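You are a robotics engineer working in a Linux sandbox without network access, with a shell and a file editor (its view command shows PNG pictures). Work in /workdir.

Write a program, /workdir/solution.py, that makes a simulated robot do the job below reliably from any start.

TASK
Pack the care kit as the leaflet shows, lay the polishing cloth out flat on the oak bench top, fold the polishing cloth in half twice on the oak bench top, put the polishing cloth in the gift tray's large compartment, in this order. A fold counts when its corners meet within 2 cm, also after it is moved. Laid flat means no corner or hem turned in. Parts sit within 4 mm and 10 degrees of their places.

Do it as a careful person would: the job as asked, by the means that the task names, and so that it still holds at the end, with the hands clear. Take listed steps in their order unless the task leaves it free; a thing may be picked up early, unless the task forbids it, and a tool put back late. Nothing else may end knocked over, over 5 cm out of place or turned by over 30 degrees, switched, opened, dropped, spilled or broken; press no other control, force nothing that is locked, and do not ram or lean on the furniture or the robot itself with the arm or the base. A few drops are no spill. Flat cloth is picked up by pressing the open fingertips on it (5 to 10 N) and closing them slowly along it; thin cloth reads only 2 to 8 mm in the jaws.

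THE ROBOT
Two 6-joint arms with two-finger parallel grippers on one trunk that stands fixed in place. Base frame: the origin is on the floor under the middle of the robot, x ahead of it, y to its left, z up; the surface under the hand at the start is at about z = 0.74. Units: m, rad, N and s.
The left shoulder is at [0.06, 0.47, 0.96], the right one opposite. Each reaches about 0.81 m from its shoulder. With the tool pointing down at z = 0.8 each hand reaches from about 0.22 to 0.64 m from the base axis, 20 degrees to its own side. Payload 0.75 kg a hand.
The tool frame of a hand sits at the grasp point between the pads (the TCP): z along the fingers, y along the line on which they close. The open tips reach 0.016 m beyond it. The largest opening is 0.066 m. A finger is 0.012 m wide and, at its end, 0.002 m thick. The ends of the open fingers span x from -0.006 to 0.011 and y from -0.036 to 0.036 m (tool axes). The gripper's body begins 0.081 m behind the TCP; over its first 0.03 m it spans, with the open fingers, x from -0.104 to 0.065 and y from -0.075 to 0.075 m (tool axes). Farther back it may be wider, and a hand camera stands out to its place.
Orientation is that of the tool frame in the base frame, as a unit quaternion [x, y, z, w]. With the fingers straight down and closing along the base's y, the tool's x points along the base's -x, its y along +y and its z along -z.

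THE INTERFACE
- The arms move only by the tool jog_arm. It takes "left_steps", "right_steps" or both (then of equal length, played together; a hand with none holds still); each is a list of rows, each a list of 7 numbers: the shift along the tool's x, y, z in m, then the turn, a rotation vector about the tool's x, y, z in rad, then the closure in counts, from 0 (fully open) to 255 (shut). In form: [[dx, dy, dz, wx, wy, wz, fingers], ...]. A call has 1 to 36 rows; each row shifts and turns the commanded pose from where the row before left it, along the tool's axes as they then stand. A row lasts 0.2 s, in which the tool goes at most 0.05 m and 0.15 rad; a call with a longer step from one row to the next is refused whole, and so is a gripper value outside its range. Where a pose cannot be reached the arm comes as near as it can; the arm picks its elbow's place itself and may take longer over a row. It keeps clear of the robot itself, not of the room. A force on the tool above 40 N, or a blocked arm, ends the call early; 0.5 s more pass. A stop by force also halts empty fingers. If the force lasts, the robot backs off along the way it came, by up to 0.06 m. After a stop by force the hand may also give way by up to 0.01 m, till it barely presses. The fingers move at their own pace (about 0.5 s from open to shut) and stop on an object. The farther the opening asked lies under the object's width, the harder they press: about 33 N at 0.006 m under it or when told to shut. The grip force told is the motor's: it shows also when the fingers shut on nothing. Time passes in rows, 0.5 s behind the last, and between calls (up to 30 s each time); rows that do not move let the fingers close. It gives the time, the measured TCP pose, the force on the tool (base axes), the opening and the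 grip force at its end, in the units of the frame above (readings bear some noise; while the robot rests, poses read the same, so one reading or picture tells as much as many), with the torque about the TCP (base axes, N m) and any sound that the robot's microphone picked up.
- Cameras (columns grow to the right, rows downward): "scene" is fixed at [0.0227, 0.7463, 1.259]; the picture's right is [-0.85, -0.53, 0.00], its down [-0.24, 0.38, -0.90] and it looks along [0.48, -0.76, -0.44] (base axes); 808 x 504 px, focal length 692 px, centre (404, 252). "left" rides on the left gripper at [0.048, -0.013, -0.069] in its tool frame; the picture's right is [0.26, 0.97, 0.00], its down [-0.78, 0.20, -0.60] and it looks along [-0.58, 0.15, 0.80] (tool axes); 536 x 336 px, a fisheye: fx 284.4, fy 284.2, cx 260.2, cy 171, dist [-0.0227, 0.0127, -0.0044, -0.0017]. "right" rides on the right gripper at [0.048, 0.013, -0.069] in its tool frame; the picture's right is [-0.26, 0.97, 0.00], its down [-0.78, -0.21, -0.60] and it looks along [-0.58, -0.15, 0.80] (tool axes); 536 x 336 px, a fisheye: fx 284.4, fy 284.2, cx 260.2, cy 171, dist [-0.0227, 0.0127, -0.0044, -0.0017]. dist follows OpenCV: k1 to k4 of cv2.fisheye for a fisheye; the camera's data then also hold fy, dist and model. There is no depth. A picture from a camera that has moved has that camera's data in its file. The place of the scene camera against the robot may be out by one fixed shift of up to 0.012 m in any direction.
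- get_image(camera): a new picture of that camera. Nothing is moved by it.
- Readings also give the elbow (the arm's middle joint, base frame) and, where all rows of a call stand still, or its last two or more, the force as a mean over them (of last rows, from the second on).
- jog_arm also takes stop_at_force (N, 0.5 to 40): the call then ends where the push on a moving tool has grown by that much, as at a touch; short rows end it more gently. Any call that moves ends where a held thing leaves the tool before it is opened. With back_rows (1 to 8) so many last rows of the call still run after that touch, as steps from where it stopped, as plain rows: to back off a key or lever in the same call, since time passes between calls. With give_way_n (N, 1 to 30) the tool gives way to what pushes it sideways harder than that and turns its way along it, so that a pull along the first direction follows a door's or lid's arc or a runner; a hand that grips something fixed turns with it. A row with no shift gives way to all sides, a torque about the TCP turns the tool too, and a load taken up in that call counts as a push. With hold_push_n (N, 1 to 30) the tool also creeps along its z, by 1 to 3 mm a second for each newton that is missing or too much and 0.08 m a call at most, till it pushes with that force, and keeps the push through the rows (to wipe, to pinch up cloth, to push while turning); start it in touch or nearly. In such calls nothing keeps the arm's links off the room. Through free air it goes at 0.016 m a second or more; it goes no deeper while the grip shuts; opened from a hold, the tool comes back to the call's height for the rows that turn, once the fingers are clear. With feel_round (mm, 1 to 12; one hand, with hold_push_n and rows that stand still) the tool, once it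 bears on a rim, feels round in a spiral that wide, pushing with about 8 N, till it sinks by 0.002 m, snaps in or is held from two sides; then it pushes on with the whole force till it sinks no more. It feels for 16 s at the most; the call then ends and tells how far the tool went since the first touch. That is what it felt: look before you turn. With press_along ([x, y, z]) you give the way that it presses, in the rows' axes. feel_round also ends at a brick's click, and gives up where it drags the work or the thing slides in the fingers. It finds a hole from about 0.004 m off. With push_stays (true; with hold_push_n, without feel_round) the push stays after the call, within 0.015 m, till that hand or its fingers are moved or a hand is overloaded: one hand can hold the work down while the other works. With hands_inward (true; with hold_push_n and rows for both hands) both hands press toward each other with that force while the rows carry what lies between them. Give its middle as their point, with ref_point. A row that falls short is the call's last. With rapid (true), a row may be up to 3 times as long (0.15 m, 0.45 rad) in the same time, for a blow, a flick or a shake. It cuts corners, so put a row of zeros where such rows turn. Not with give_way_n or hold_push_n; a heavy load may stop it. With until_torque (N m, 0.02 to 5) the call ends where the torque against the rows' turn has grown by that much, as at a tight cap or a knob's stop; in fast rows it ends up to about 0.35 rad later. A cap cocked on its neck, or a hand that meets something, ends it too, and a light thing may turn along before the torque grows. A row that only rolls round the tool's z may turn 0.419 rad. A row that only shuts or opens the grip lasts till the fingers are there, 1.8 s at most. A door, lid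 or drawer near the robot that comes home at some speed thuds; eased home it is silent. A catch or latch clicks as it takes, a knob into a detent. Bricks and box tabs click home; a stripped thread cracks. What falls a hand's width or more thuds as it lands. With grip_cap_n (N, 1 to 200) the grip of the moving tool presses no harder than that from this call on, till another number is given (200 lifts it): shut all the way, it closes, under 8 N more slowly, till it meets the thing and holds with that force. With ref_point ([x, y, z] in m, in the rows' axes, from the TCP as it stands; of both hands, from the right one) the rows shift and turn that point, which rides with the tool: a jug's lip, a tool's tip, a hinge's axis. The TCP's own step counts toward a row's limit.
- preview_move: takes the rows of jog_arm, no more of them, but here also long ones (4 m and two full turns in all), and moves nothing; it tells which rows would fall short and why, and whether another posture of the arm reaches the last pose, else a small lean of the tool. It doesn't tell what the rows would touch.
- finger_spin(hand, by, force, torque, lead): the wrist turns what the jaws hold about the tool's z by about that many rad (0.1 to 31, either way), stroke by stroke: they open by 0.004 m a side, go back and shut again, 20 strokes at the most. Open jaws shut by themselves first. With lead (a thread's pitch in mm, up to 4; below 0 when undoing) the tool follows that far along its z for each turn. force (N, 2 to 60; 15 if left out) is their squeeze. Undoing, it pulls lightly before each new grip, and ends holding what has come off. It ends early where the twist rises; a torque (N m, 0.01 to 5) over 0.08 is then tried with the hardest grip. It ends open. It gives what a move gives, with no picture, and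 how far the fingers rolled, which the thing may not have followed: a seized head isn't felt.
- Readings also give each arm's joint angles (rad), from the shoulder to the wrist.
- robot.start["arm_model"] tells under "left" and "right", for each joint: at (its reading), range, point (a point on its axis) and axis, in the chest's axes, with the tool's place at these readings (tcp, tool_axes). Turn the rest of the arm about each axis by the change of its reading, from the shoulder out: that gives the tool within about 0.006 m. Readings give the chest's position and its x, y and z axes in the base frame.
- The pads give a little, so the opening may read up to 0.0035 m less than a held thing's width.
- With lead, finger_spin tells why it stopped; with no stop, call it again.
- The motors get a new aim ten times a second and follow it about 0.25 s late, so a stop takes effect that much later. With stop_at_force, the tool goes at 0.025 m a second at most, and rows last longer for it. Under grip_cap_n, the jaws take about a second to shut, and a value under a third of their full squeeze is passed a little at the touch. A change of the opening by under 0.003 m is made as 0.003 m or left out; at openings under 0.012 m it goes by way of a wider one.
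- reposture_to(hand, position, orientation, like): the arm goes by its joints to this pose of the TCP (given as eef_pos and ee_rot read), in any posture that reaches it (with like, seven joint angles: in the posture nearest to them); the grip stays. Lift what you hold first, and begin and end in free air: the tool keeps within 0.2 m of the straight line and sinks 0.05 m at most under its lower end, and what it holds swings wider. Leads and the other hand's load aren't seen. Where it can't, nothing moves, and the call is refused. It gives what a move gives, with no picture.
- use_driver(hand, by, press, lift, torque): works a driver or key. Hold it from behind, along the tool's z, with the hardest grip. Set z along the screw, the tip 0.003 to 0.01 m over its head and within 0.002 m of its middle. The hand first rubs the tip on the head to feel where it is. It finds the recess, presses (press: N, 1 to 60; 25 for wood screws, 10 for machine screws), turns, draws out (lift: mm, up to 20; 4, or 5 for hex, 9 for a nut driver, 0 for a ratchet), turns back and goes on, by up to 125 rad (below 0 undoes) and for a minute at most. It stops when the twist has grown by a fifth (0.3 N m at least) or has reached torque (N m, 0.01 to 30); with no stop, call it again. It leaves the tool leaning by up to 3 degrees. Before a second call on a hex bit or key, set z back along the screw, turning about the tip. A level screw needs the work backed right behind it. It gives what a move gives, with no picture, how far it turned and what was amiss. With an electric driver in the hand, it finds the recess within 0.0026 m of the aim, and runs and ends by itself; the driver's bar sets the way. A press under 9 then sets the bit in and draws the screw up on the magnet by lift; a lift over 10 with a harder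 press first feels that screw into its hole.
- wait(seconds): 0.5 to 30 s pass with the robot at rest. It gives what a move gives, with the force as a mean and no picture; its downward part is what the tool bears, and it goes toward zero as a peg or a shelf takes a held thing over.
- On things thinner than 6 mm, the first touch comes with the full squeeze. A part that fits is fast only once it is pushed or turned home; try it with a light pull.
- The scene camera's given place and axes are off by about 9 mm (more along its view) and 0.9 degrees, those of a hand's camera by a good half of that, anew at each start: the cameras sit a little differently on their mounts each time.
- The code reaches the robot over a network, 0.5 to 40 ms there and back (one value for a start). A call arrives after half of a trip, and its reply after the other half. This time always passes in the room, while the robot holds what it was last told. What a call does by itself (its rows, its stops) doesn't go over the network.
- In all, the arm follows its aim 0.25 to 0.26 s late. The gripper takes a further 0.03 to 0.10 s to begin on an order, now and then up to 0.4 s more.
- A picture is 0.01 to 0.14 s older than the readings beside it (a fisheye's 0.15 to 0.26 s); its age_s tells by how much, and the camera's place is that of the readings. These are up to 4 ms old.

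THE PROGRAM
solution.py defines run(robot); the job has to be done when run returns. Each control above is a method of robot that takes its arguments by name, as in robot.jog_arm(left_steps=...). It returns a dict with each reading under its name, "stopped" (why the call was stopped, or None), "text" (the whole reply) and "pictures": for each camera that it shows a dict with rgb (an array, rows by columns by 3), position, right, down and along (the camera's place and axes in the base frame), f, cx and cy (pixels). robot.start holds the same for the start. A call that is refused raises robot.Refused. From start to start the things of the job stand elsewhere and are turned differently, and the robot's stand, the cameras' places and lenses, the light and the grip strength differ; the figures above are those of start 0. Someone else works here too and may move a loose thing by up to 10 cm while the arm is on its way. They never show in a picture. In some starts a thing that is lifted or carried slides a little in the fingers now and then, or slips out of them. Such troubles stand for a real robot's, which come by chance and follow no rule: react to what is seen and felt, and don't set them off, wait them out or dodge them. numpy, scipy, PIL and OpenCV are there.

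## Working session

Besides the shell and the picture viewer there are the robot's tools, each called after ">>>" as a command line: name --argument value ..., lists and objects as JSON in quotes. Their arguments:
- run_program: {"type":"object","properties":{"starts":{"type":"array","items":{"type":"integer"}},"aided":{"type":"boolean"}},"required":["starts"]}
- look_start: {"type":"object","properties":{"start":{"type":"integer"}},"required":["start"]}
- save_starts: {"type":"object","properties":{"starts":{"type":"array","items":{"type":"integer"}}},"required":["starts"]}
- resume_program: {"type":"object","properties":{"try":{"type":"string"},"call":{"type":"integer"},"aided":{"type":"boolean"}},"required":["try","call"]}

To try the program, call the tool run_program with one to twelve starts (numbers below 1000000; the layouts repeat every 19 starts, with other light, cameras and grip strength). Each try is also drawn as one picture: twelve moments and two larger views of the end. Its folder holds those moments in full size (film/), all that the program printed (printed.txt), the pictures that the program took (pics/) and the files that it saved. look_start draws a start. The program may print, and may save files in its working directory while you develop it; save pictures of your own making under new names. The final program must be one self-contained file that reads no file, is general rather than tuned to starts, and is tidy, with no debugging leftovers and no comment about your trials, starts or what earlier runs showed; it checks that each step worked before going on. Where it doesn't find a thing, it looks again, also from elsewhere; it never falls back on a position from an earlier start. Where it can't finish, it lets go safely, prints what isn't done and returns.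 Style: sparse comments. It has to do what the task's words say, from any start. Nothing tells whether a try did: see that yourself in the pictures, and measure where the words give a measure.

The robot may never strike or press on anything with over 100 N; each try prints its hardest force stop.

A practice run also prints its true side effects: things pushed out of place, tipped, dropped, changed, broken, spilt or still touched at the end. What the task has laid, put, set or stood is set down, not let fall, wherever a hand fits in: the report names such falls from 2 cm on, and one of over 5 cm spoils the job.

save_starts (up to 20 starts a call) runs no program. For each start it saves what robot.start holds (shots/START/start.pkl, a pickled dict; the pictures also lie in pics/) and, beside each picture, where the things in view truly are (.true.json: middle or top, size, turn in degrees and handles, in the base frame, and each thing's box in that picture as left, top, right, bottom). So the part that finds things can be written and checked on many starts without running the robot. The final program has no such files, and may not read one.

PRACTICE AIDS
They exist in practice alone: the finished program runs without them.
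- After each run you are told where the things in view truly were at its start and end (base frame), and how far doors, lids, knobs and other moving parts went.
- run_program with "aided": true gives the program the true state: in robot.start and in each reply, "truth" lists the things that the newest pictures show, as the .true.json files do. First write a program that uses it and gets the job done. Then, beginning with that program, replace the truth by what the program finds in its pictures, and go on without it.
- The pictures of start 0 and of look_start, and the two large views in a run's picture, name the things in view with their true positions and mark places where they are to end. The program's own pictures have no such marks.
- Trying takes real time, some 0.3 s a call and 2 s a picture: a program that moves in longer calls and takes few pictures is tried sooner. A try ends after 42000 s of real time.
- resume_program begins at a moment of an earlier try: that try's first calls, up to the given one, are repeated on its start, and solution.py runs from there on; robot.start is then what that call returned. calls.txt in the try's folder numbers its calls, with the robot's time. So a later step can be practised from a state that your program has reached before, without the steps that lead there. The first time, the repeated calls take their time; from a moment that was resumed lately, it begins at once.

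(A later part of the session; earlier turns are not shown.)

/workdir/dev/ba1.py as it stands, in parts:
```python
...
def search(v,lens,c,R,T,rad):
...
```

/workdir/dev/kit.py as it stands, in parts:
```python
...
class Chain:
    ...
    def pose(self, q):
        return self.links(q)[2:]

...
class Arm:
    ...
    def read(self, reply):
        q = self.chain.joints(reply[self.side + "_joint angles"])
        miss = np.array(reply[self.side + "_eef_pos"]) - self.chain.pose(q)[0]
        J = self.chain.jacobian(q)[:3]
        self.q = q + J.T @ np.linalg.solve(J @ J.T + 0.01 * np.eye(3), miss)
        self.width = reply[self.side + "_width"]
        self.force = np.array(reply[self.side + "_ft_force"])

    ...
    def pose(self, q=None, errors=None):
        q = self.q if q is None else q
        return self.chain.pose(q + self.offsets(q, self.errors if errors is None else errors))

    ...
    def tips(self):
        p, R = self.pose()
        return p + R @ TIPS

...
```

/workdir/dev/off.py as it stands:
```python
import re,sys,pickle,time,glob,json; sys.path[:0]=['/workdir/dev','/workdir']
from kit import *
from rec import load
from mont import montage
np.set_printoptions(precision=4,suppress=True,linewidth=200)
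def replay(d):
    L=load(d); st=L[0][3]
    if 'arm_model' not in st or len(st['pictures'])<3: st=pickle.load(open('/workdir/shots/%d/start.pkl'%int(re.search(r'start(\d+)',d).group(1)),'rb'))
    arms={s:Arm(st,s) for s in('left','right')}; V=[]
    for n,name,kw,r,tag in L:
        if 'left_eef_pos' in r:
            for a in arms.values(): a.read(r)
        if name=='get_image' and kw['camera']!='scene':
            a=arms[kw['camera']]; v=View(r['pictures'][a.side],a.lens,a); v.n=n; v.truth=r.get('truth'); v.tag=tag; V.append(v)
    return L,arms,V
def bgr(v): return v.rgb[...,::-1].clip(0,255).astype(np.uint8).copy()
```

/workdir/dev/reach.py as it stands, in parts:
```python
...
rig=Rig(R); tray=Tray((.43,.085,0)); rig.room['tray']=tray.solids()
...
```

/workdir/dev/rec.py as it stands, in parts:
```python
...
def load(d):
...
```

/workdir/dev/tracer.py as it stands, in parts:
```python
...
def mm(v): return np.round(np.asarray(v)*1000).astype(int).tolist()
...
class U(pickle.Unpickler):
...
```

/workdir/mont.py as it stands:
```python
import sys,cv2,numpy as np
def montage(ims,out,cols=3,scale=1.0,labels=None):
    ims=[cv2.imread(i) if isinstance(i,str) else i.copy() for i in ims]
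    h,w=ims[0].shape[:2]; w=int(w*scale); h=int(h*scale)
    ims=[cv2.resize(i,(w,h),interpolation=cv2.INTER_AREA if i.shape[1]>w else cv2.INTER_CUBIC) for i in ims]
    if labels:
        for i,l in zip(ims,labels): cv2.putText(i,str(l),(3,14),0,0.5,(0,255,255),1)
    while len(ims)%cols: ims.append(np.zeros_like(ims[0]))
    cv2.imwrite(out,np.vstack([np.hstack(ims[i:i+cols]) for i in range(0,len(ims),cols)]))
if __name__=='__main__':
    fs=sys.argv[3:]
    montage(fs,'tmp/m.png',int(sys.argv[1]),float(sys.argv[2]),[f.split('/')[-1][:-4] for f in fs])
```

```bash
cd /workdir/dev; cat > ev.py <<'E'
"""ev.py cols scale RUN starts(a,b) 'pattern:offs[:which]' ... : pictures relative to the last picture before a log line"""
from off import *
import re
ims=[];lab=[]
for k in sys.argv[4].split(','):
    d='/workdir/runs/%s_start%s'%(sys.argv[3],k); P=[(n,r['pictures']) for n,name,kw,r,tag in load(d) if name=='get_image']
    for spec in sys.argv[5:]:
        pat,offs,*w=spec.split(':'); N=[int(l.split()[0]) for l in open(d+'/log.txt') if re.search(pat,l)]
        if not N: continue
        i=max(i for i,(n,_) in enumerate(P) if n<=N[int(w[0]) if w else -1])
        for o in map(int,offs.split(',')):
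            n,ps=P[min(i+o,len(P)-1)]
            for c,p in ps.items():
                im=p['rgb'][...,::-1]; im=cv2.resize(im[60:250,430:733],(536,336)) if c=='scene' else im
                ims.append((255*(im/255)**.75).astype(np.uint8)); lab.append('%s:%d'%(k,n))
montage(ims,'/workdir/tmp/m.png',int(sys.argv[1]),float(sys.argv[2]),lab)
E
python3 ev.py 4 .66 100 0,3,4,11,10,2 'take_end:1,2' 'release:0' 'F2|TROUBLE:-1'
```

```text
(no output)
```

View /workdir/tmp/m.png

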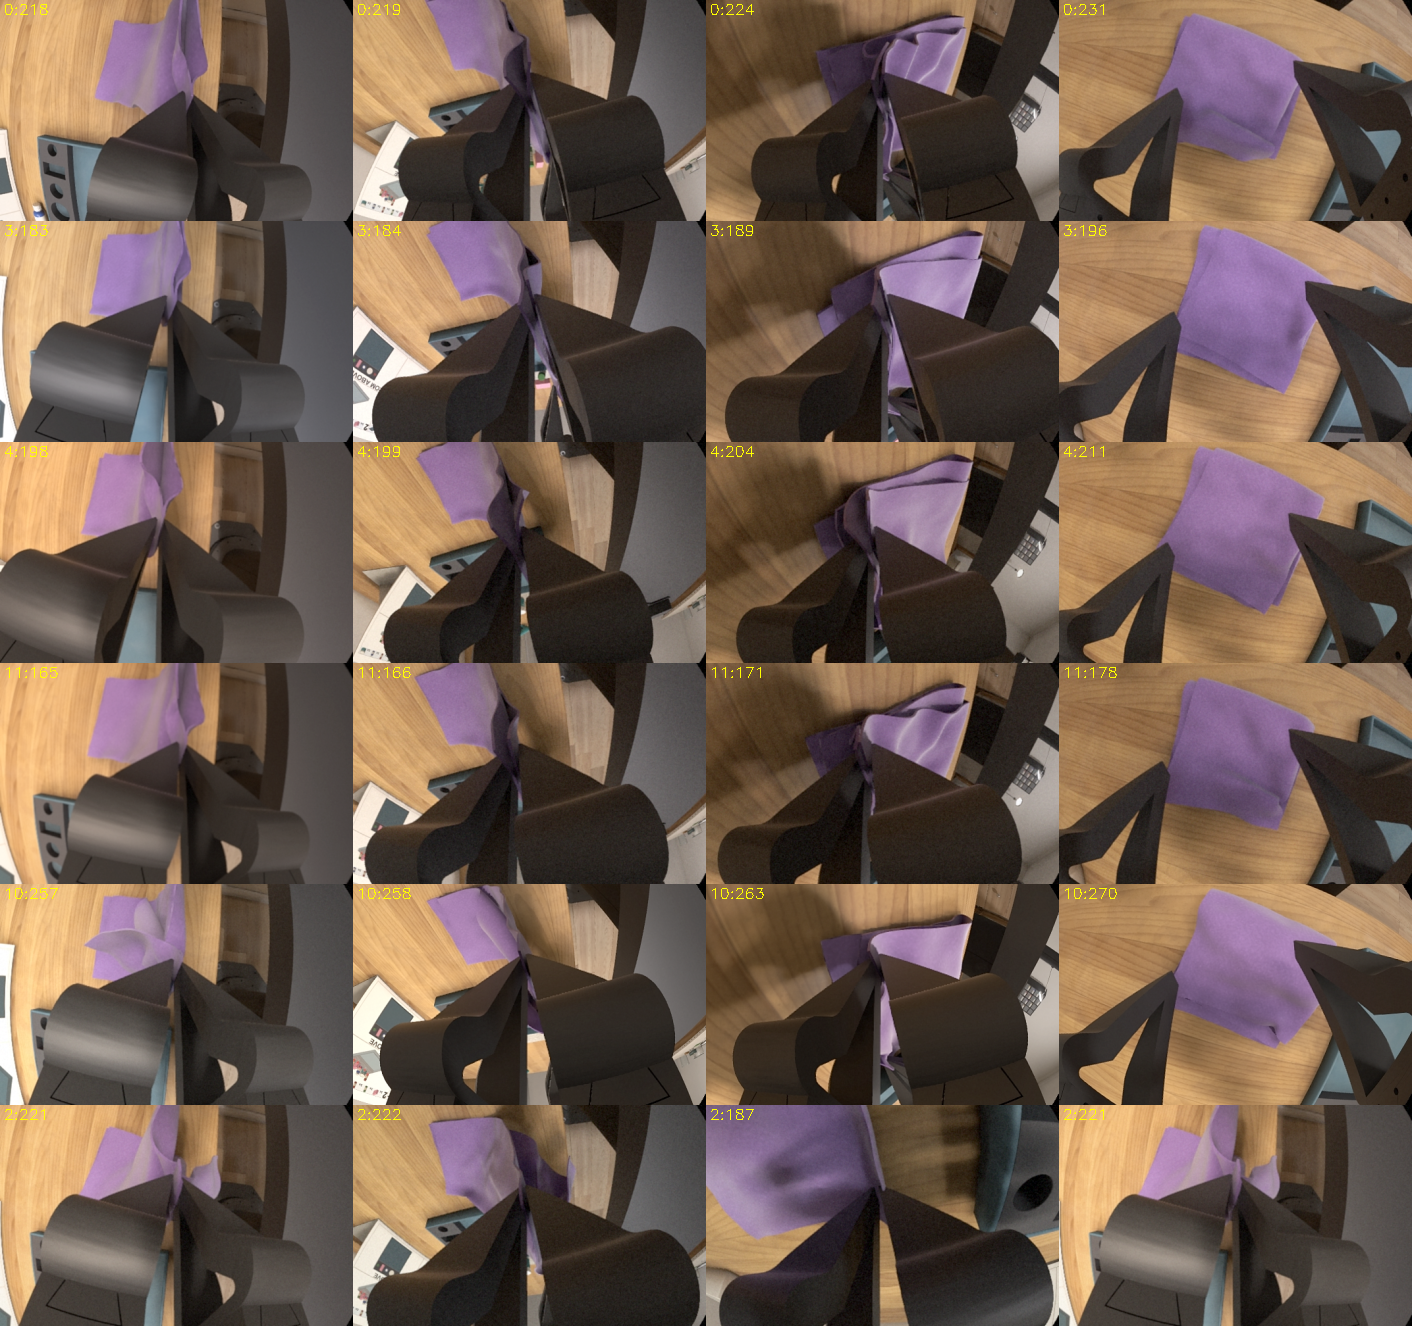

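```bash
cd /workdir/dev; cat off.py; cat > j1.py <<'E'
"""j1.py RUN starts : corners in the right jaws during second_fold"""
from off import *
import tracer
from tracer import mm
for k in sys.argv[2].split(','):
    d='/workdir/runs/%s_start%s'%(sys.argv[1],k); L=load(d)
    ctx=tracer.U(open(sorted(glob.glob(d+'/state*.pkl'),key=len)[-1],'rb')).load(); off=ctx[1]; f=ctx[0]['f']; A=f.rig.right; B=f.rig.left; seen=False
    for n,name,kw,r,tag in L:
        if 'right_eef_pos' in r: A.read(r); B.read(r)
        if tag=='take_end': seen=True; w=A.width
        if name=='get_image' and kw['camera']=='right' and tag=='second_fold' and seen:
            c=np.array([t for t in r['truth'] if t['name']=='polishing cloth'][0]['own_corners'])+off; R=A.pose()[1]; c=c[np.argsort(-c[:,2])]
            print(k,n,'w%.1f %.1f %.1f'%(w*1000,A.width*1000,B.width*1000),mm((c[:2]-A.tips())@R),'far',mm(c[2:,:2]),'tips',mm(A.tips()[:2]))
E
python3 j1.py 100 0,3,4,9,11,14,15,16,2,10
```

```text
import re,sys,pickle,time,glob,json; sys.path[:0]=['/workdir/dev','/workdir']
from kit import *
from rec import load
from mont import montage
np.set_printoptions(precision=4,suppress=True,linewidth=200)
def replay(d):
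    L=load(d); st=L[0][3]
    if 'arm_model' not in st or len(st['pictures'])<3: st=pickle.load(open('/workdir/shots/%d/start.pkl'%int(re.search(r'start(\d+)',d).group(1)),'rb'))
    arms={s:Arm(st,s) for s in('left','right')}; V=[]
    for n,name,kw,r,tag in L:
        if 'left_eef_pos' in r:
            for a in arms.values(): a.read(r)
        if name=='get_image' and kw['camera']!='scene':
            a=arms[kw['camera']]; v=View(r['pictures'][a.side],a.lens,a); v.n=n; v.truth=r.get('truth'); v.tag=tag; V.append(v)
    return L,arms,V
def bgr(v): return v.rgb[...,::-1].clip(0,255).astype(np.uint8).copy()
0 219 w3.1 2.3 2.2 [[18, -4, -31], [20, 5, -26]] far [[425, -233], [431, -236]] tips [310, -205]
0 222 w3.1 2.3 2.2 [[17, -5, -30], [18, 3, -27]] far [[425, -232], [431, -236]] tips [348, -203]
0 224 w3.1 2.3 2.2 [[19, 3, -26], [19, 0, -30]] far [[429, -231], [432, -235]] tips [407, -209]
3 184 w2.7 2.4 2.5 [[15, -3, -23], [20, 1, -12]] far [[420, -238], [429, -229]] tips [299, -220]
3 187 w2.7 2.4 2.5 [[16, -4, -23], [20, 0, -13]] far [[418, -238], [427, -230]] tips [341, -215]
3 189 w2.7 2.4 2.6 [[16, -3, -23], [21, 0, -13]] far [[430, -229], [421, -237]] tips [397, -218]
4 199 w2.5 2.3 2.3 [[20, -4, -24], [25, 9, -15]] far [[417, -231], [428, -226]] tips [299, -201]
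4 202 w2.5 2.3 2.3 [[21, -4, -23], [24, 9, -16]] far [[413, -231], [425, -227]] tips [346, -198]
4 204 w2.5 2.5 2.3 [[25, 6, -17], [20, -4, -23]] far [[416, -231], [426, -226]] tips [403, -207]
9 184 w2.5 2.2 2.2 [[16, -1, -23], [17, 3, -17]] far [[424, -227], [431, -225]] tips [299, -208]
9 187 w2.5 2.2 2.2 [[16, -1, -23], [16, 4, -18]] far [[415, -226], [422, -225]] tips [351, -198]
9 189 w2.5 2.2 2.2 [[15, 3, -18], [15, -2, -22]] far [[415, -225], [422, -223]] tips [405, -204]
11 166 w2.5 2.5 2.5 [[18, -4, -23], [19, 1, -20]] far [[428, -236], [435, -237]] tips [302, -213]
11 169 w2.5 2.5 2.5 [[18, 1, -21], [17, -4, -23]] far [[425, -235], [432, -237]] tips [352, -205]
11 171 w2.5 2.5 2.5 [[18, 0, -23], [16, -1, -24]] far [[430, -230], [436, -233]] tips [410, -214]
14 190 w3.2 3.2 2.3 [[7, 3, -21], [9, 7, -20]] far [[412, -236], [417, -239]] tips [287, -221]
14 193 w3.2 3.2 2.3 [[12, 6, -19], [9, 2, -19]] far [[402, -235], [407, -238]] tips [334, -211]
14 195 w3.2 3.2 2.3 [[13, 5, -18], [12, 0, -18]] far [[402, -235], [406, -239]] tips [387, -217]
15 175 w2.3 2.3 2.1 [[14, -3, -23], [18, 3, -20]] far [[431, -229], [441, -227]] tips [306, -205]
15 178 w2.3 2.3 2.1 [[14, -3, -23], [18, 2, -20]] far [[426, -227], [436, -227]] tips [358, -196]
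15 180 w2.3 2.3 2.1 [[19, 2, -21], [14, -3, -23]] far [[426, -227], [435, -227]] tips [417, -203]
16 183 w2.9 2.9 2.2 [[12, -5, -28], [13, 0, -26]] far [[430, -236], [435, -239]] tips [306, -206]
16 186 w2.9 2.9 2.2 [[12, -6, -28], [13, 0, -26]] far [[425, -236], [430, -239]] tips [351, -208]
16 188 w2.9 3.1 2.4 [[14, 0, -26], [13, -6, -27]] far [[426, -235], [431, -239]] tips [408, -214]
2 222 w2.0 2.0 2.3 [[7, -2, -16], [-23, 41, 111]] far [[419, -213], [425, -212]] tips [302, -211]
10 258 w2.9 1.7 2.4 [[16, -5, -12], [-62, -86, 89]] far [[423, -227], [443, -231]] tips [308, -220]
10 261 w2.9 1.7 2.4 [[15, -6, -13], [-86, -64, 107]] far [[409, -226], [428, -232]] tips [353, -203]
10 263 w2.9 1.7 2.4 [[14, -6, -15], [19, -8, -3]] far [[390, -94], [428, -233]] tips [401, -210]
```

```bash
cd /workdir/dev
for k in 0 4 5; do grep -E "RAISED|stopped" -B2 ../runs/100_start$k/log.txt | cut -c1-170; echo; done; python3 sees.py 6 100_5:0:18 100_13:60:12
```

```text
  84  164     pinch left True 2.5 [-8, 15, 6]
  84  164    take_hem@76 left 0.022 w2.5/65.9 [[405,-110,1],[491,-52,2],[326,-119,15],[321,-222,3]] 0.36
  87  172    take_hem@84 RAISED Trouble('the cloth has moved')
  87  172   open_out@54 RAISED Trouble('the cloth has moved')
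--
 115  219     pinch left True 2.0 [0, 16, 8]
 115  219    take_hem@98 left 0.024 w2.0/65.9 [[407,-109,1],[495,-46,2],[362,-91,19],[322,-225,2]] 0.39
 122  233       stopped stopped in row 3 (right hand): the held thing left the tool; the commanded pose is now the measured 

  84  174     pinch left True 2.3 [-12, 13, 2]
  84  174    take_hem@76 left 0.022 w2.3/65.5 [[395,-144,1],[469,-163,1],[315,-118,12],[335,-240,1]] 0.33
  87  181    take_hem@84 RAISED Trouble('the cloth has moved')
  87  181   open_out@54 RAISED Trouble('the cloth has moved')

  75  165     pinch left True 2.4 [-2, 9, -4]
  75  165    take_hem@67 left 0.022 w2.4/66.0 [[398,-161,1],[479,-168,1],[324,-121,9],[340,-261,1]] 0.38
  78  172    take_hem@75 RAISED Trouble('the cloth has moved')
  78  172   open_out@56 RAISED Trouble('the cloth has moved')
--
 126  262     pinch left True 7.3 [7, 21, 2]
 126  262    take_hem@118 left 0.022 w7.3/66.0 [[351,-60,17],[471,-124,2],[470,-117,4],[323,-243,9]] 0.55
 127  263       stopped stopped in row 3 (left hand): the held thing left the tool; the commanded pose is now the measured o
 127  263    take_hem@126 RAISED Stopped('stopped in row 3 (left hand): the held thing left the tool; the commanded pose is now the measured on
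 127  263   open_out@107 RAISED Stopped('stopped in row 3 (left hand): the held thing left the tool; the commanded pose is now the measured on
--
 244  484   see@238  share 0.80 c[472, -221] short 35  w29.9/66.0 [[333,-98,6],[609,-101,1],[609,-312,4],[342,-297,12]] 0.84
 249  496   tow@244   w29.9/12.1 [[341,-311,7],[614,-304,1],[621,-515,6],[356,-512,12]] 0.84
 249  496  spread@0 RAISED SystemError('time')
```

View /workdir/tmp/m.png

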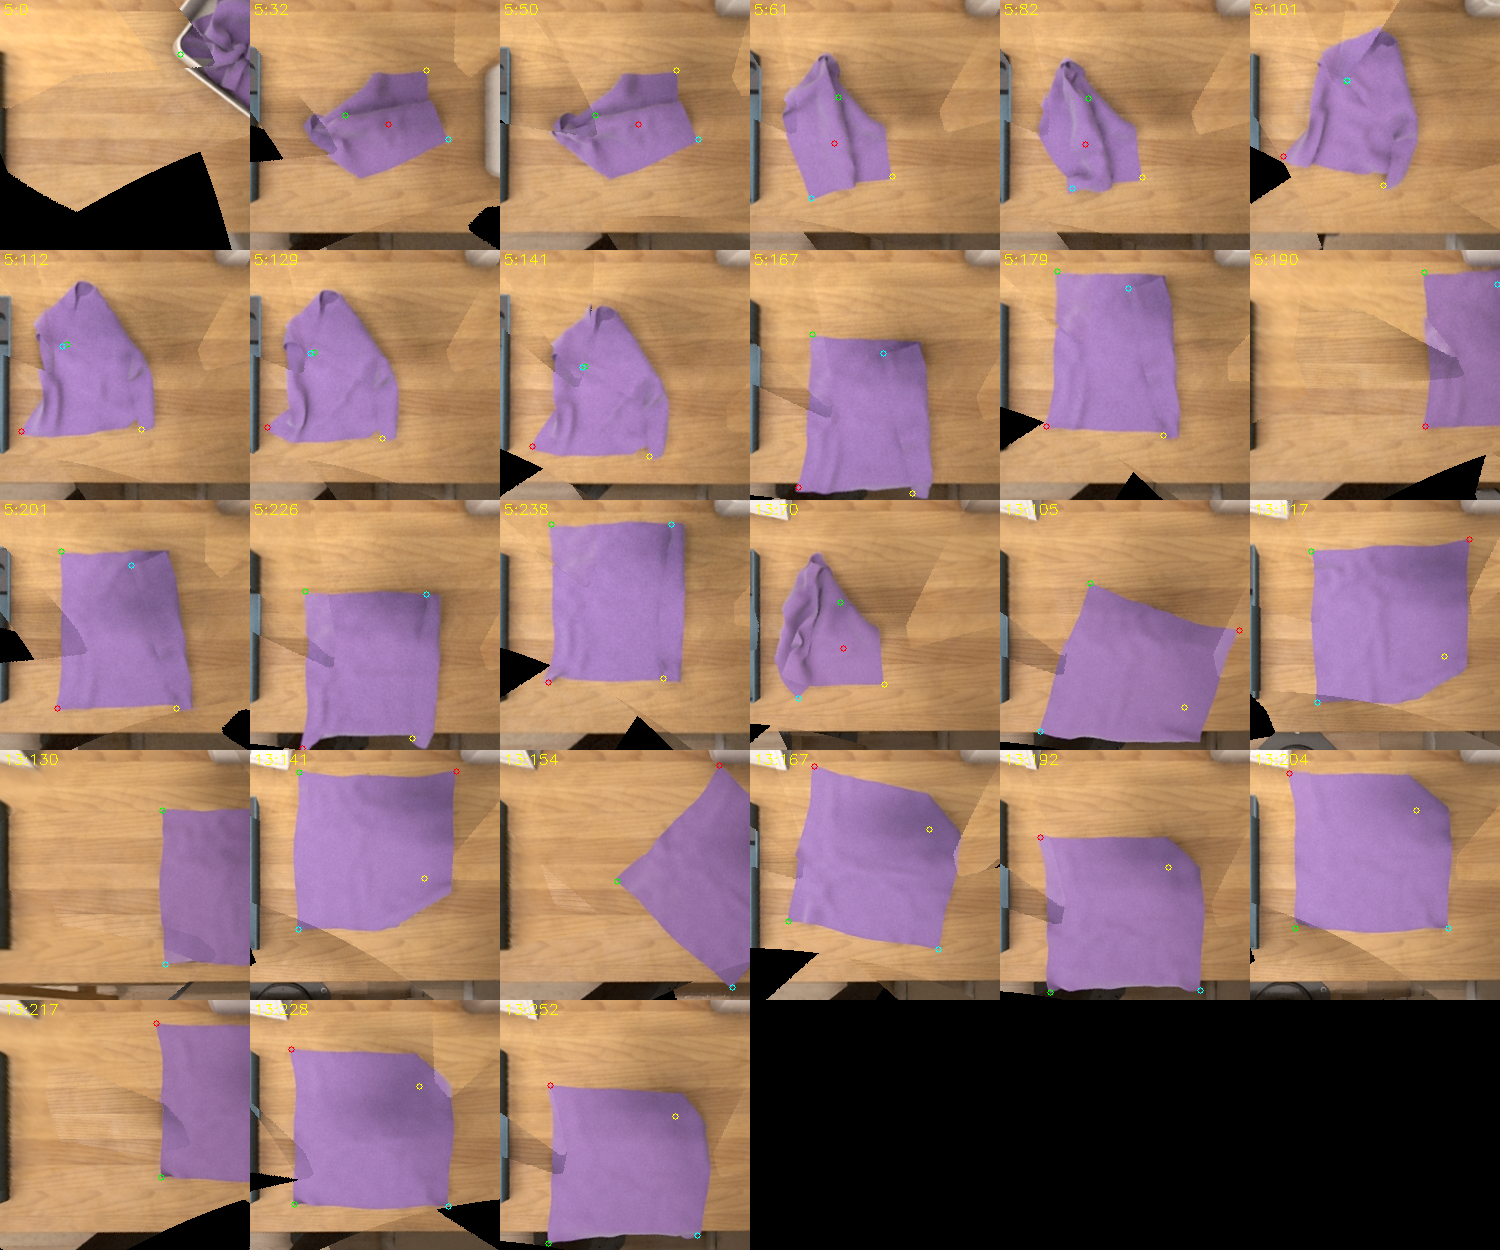

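```bash
cd /workdir; ls; wc -l src/*; cat build.py
```

```text
__pycache__
build.py
crop.py
dev
last.sh
mont.py
pics
runs
shots
solution.py
src
start0
tmp
      0 src/__pycache__
    157 src/a_geom.py
    198 src/b_view.py
    167 src/c_arm.py
    156 src/d_rig.py
    197 src/e_tray.py
     79 src/f_survey.py
     94 src/g_bench.py
    178 src/h_parts.py
    318 src/i_packer.py
    141 src/k_outline.py
    407 src/l_folder.py
    151 src/m_folds.py
   2243 total
import glob
src=''.join(open(f).read() for f in sorted(glob.glob('/workdir/src/[a-z]_*.py')))
open('/workdir/dev/kit.py','w').write(src)wc: src/__pycache__: Is a directory
```

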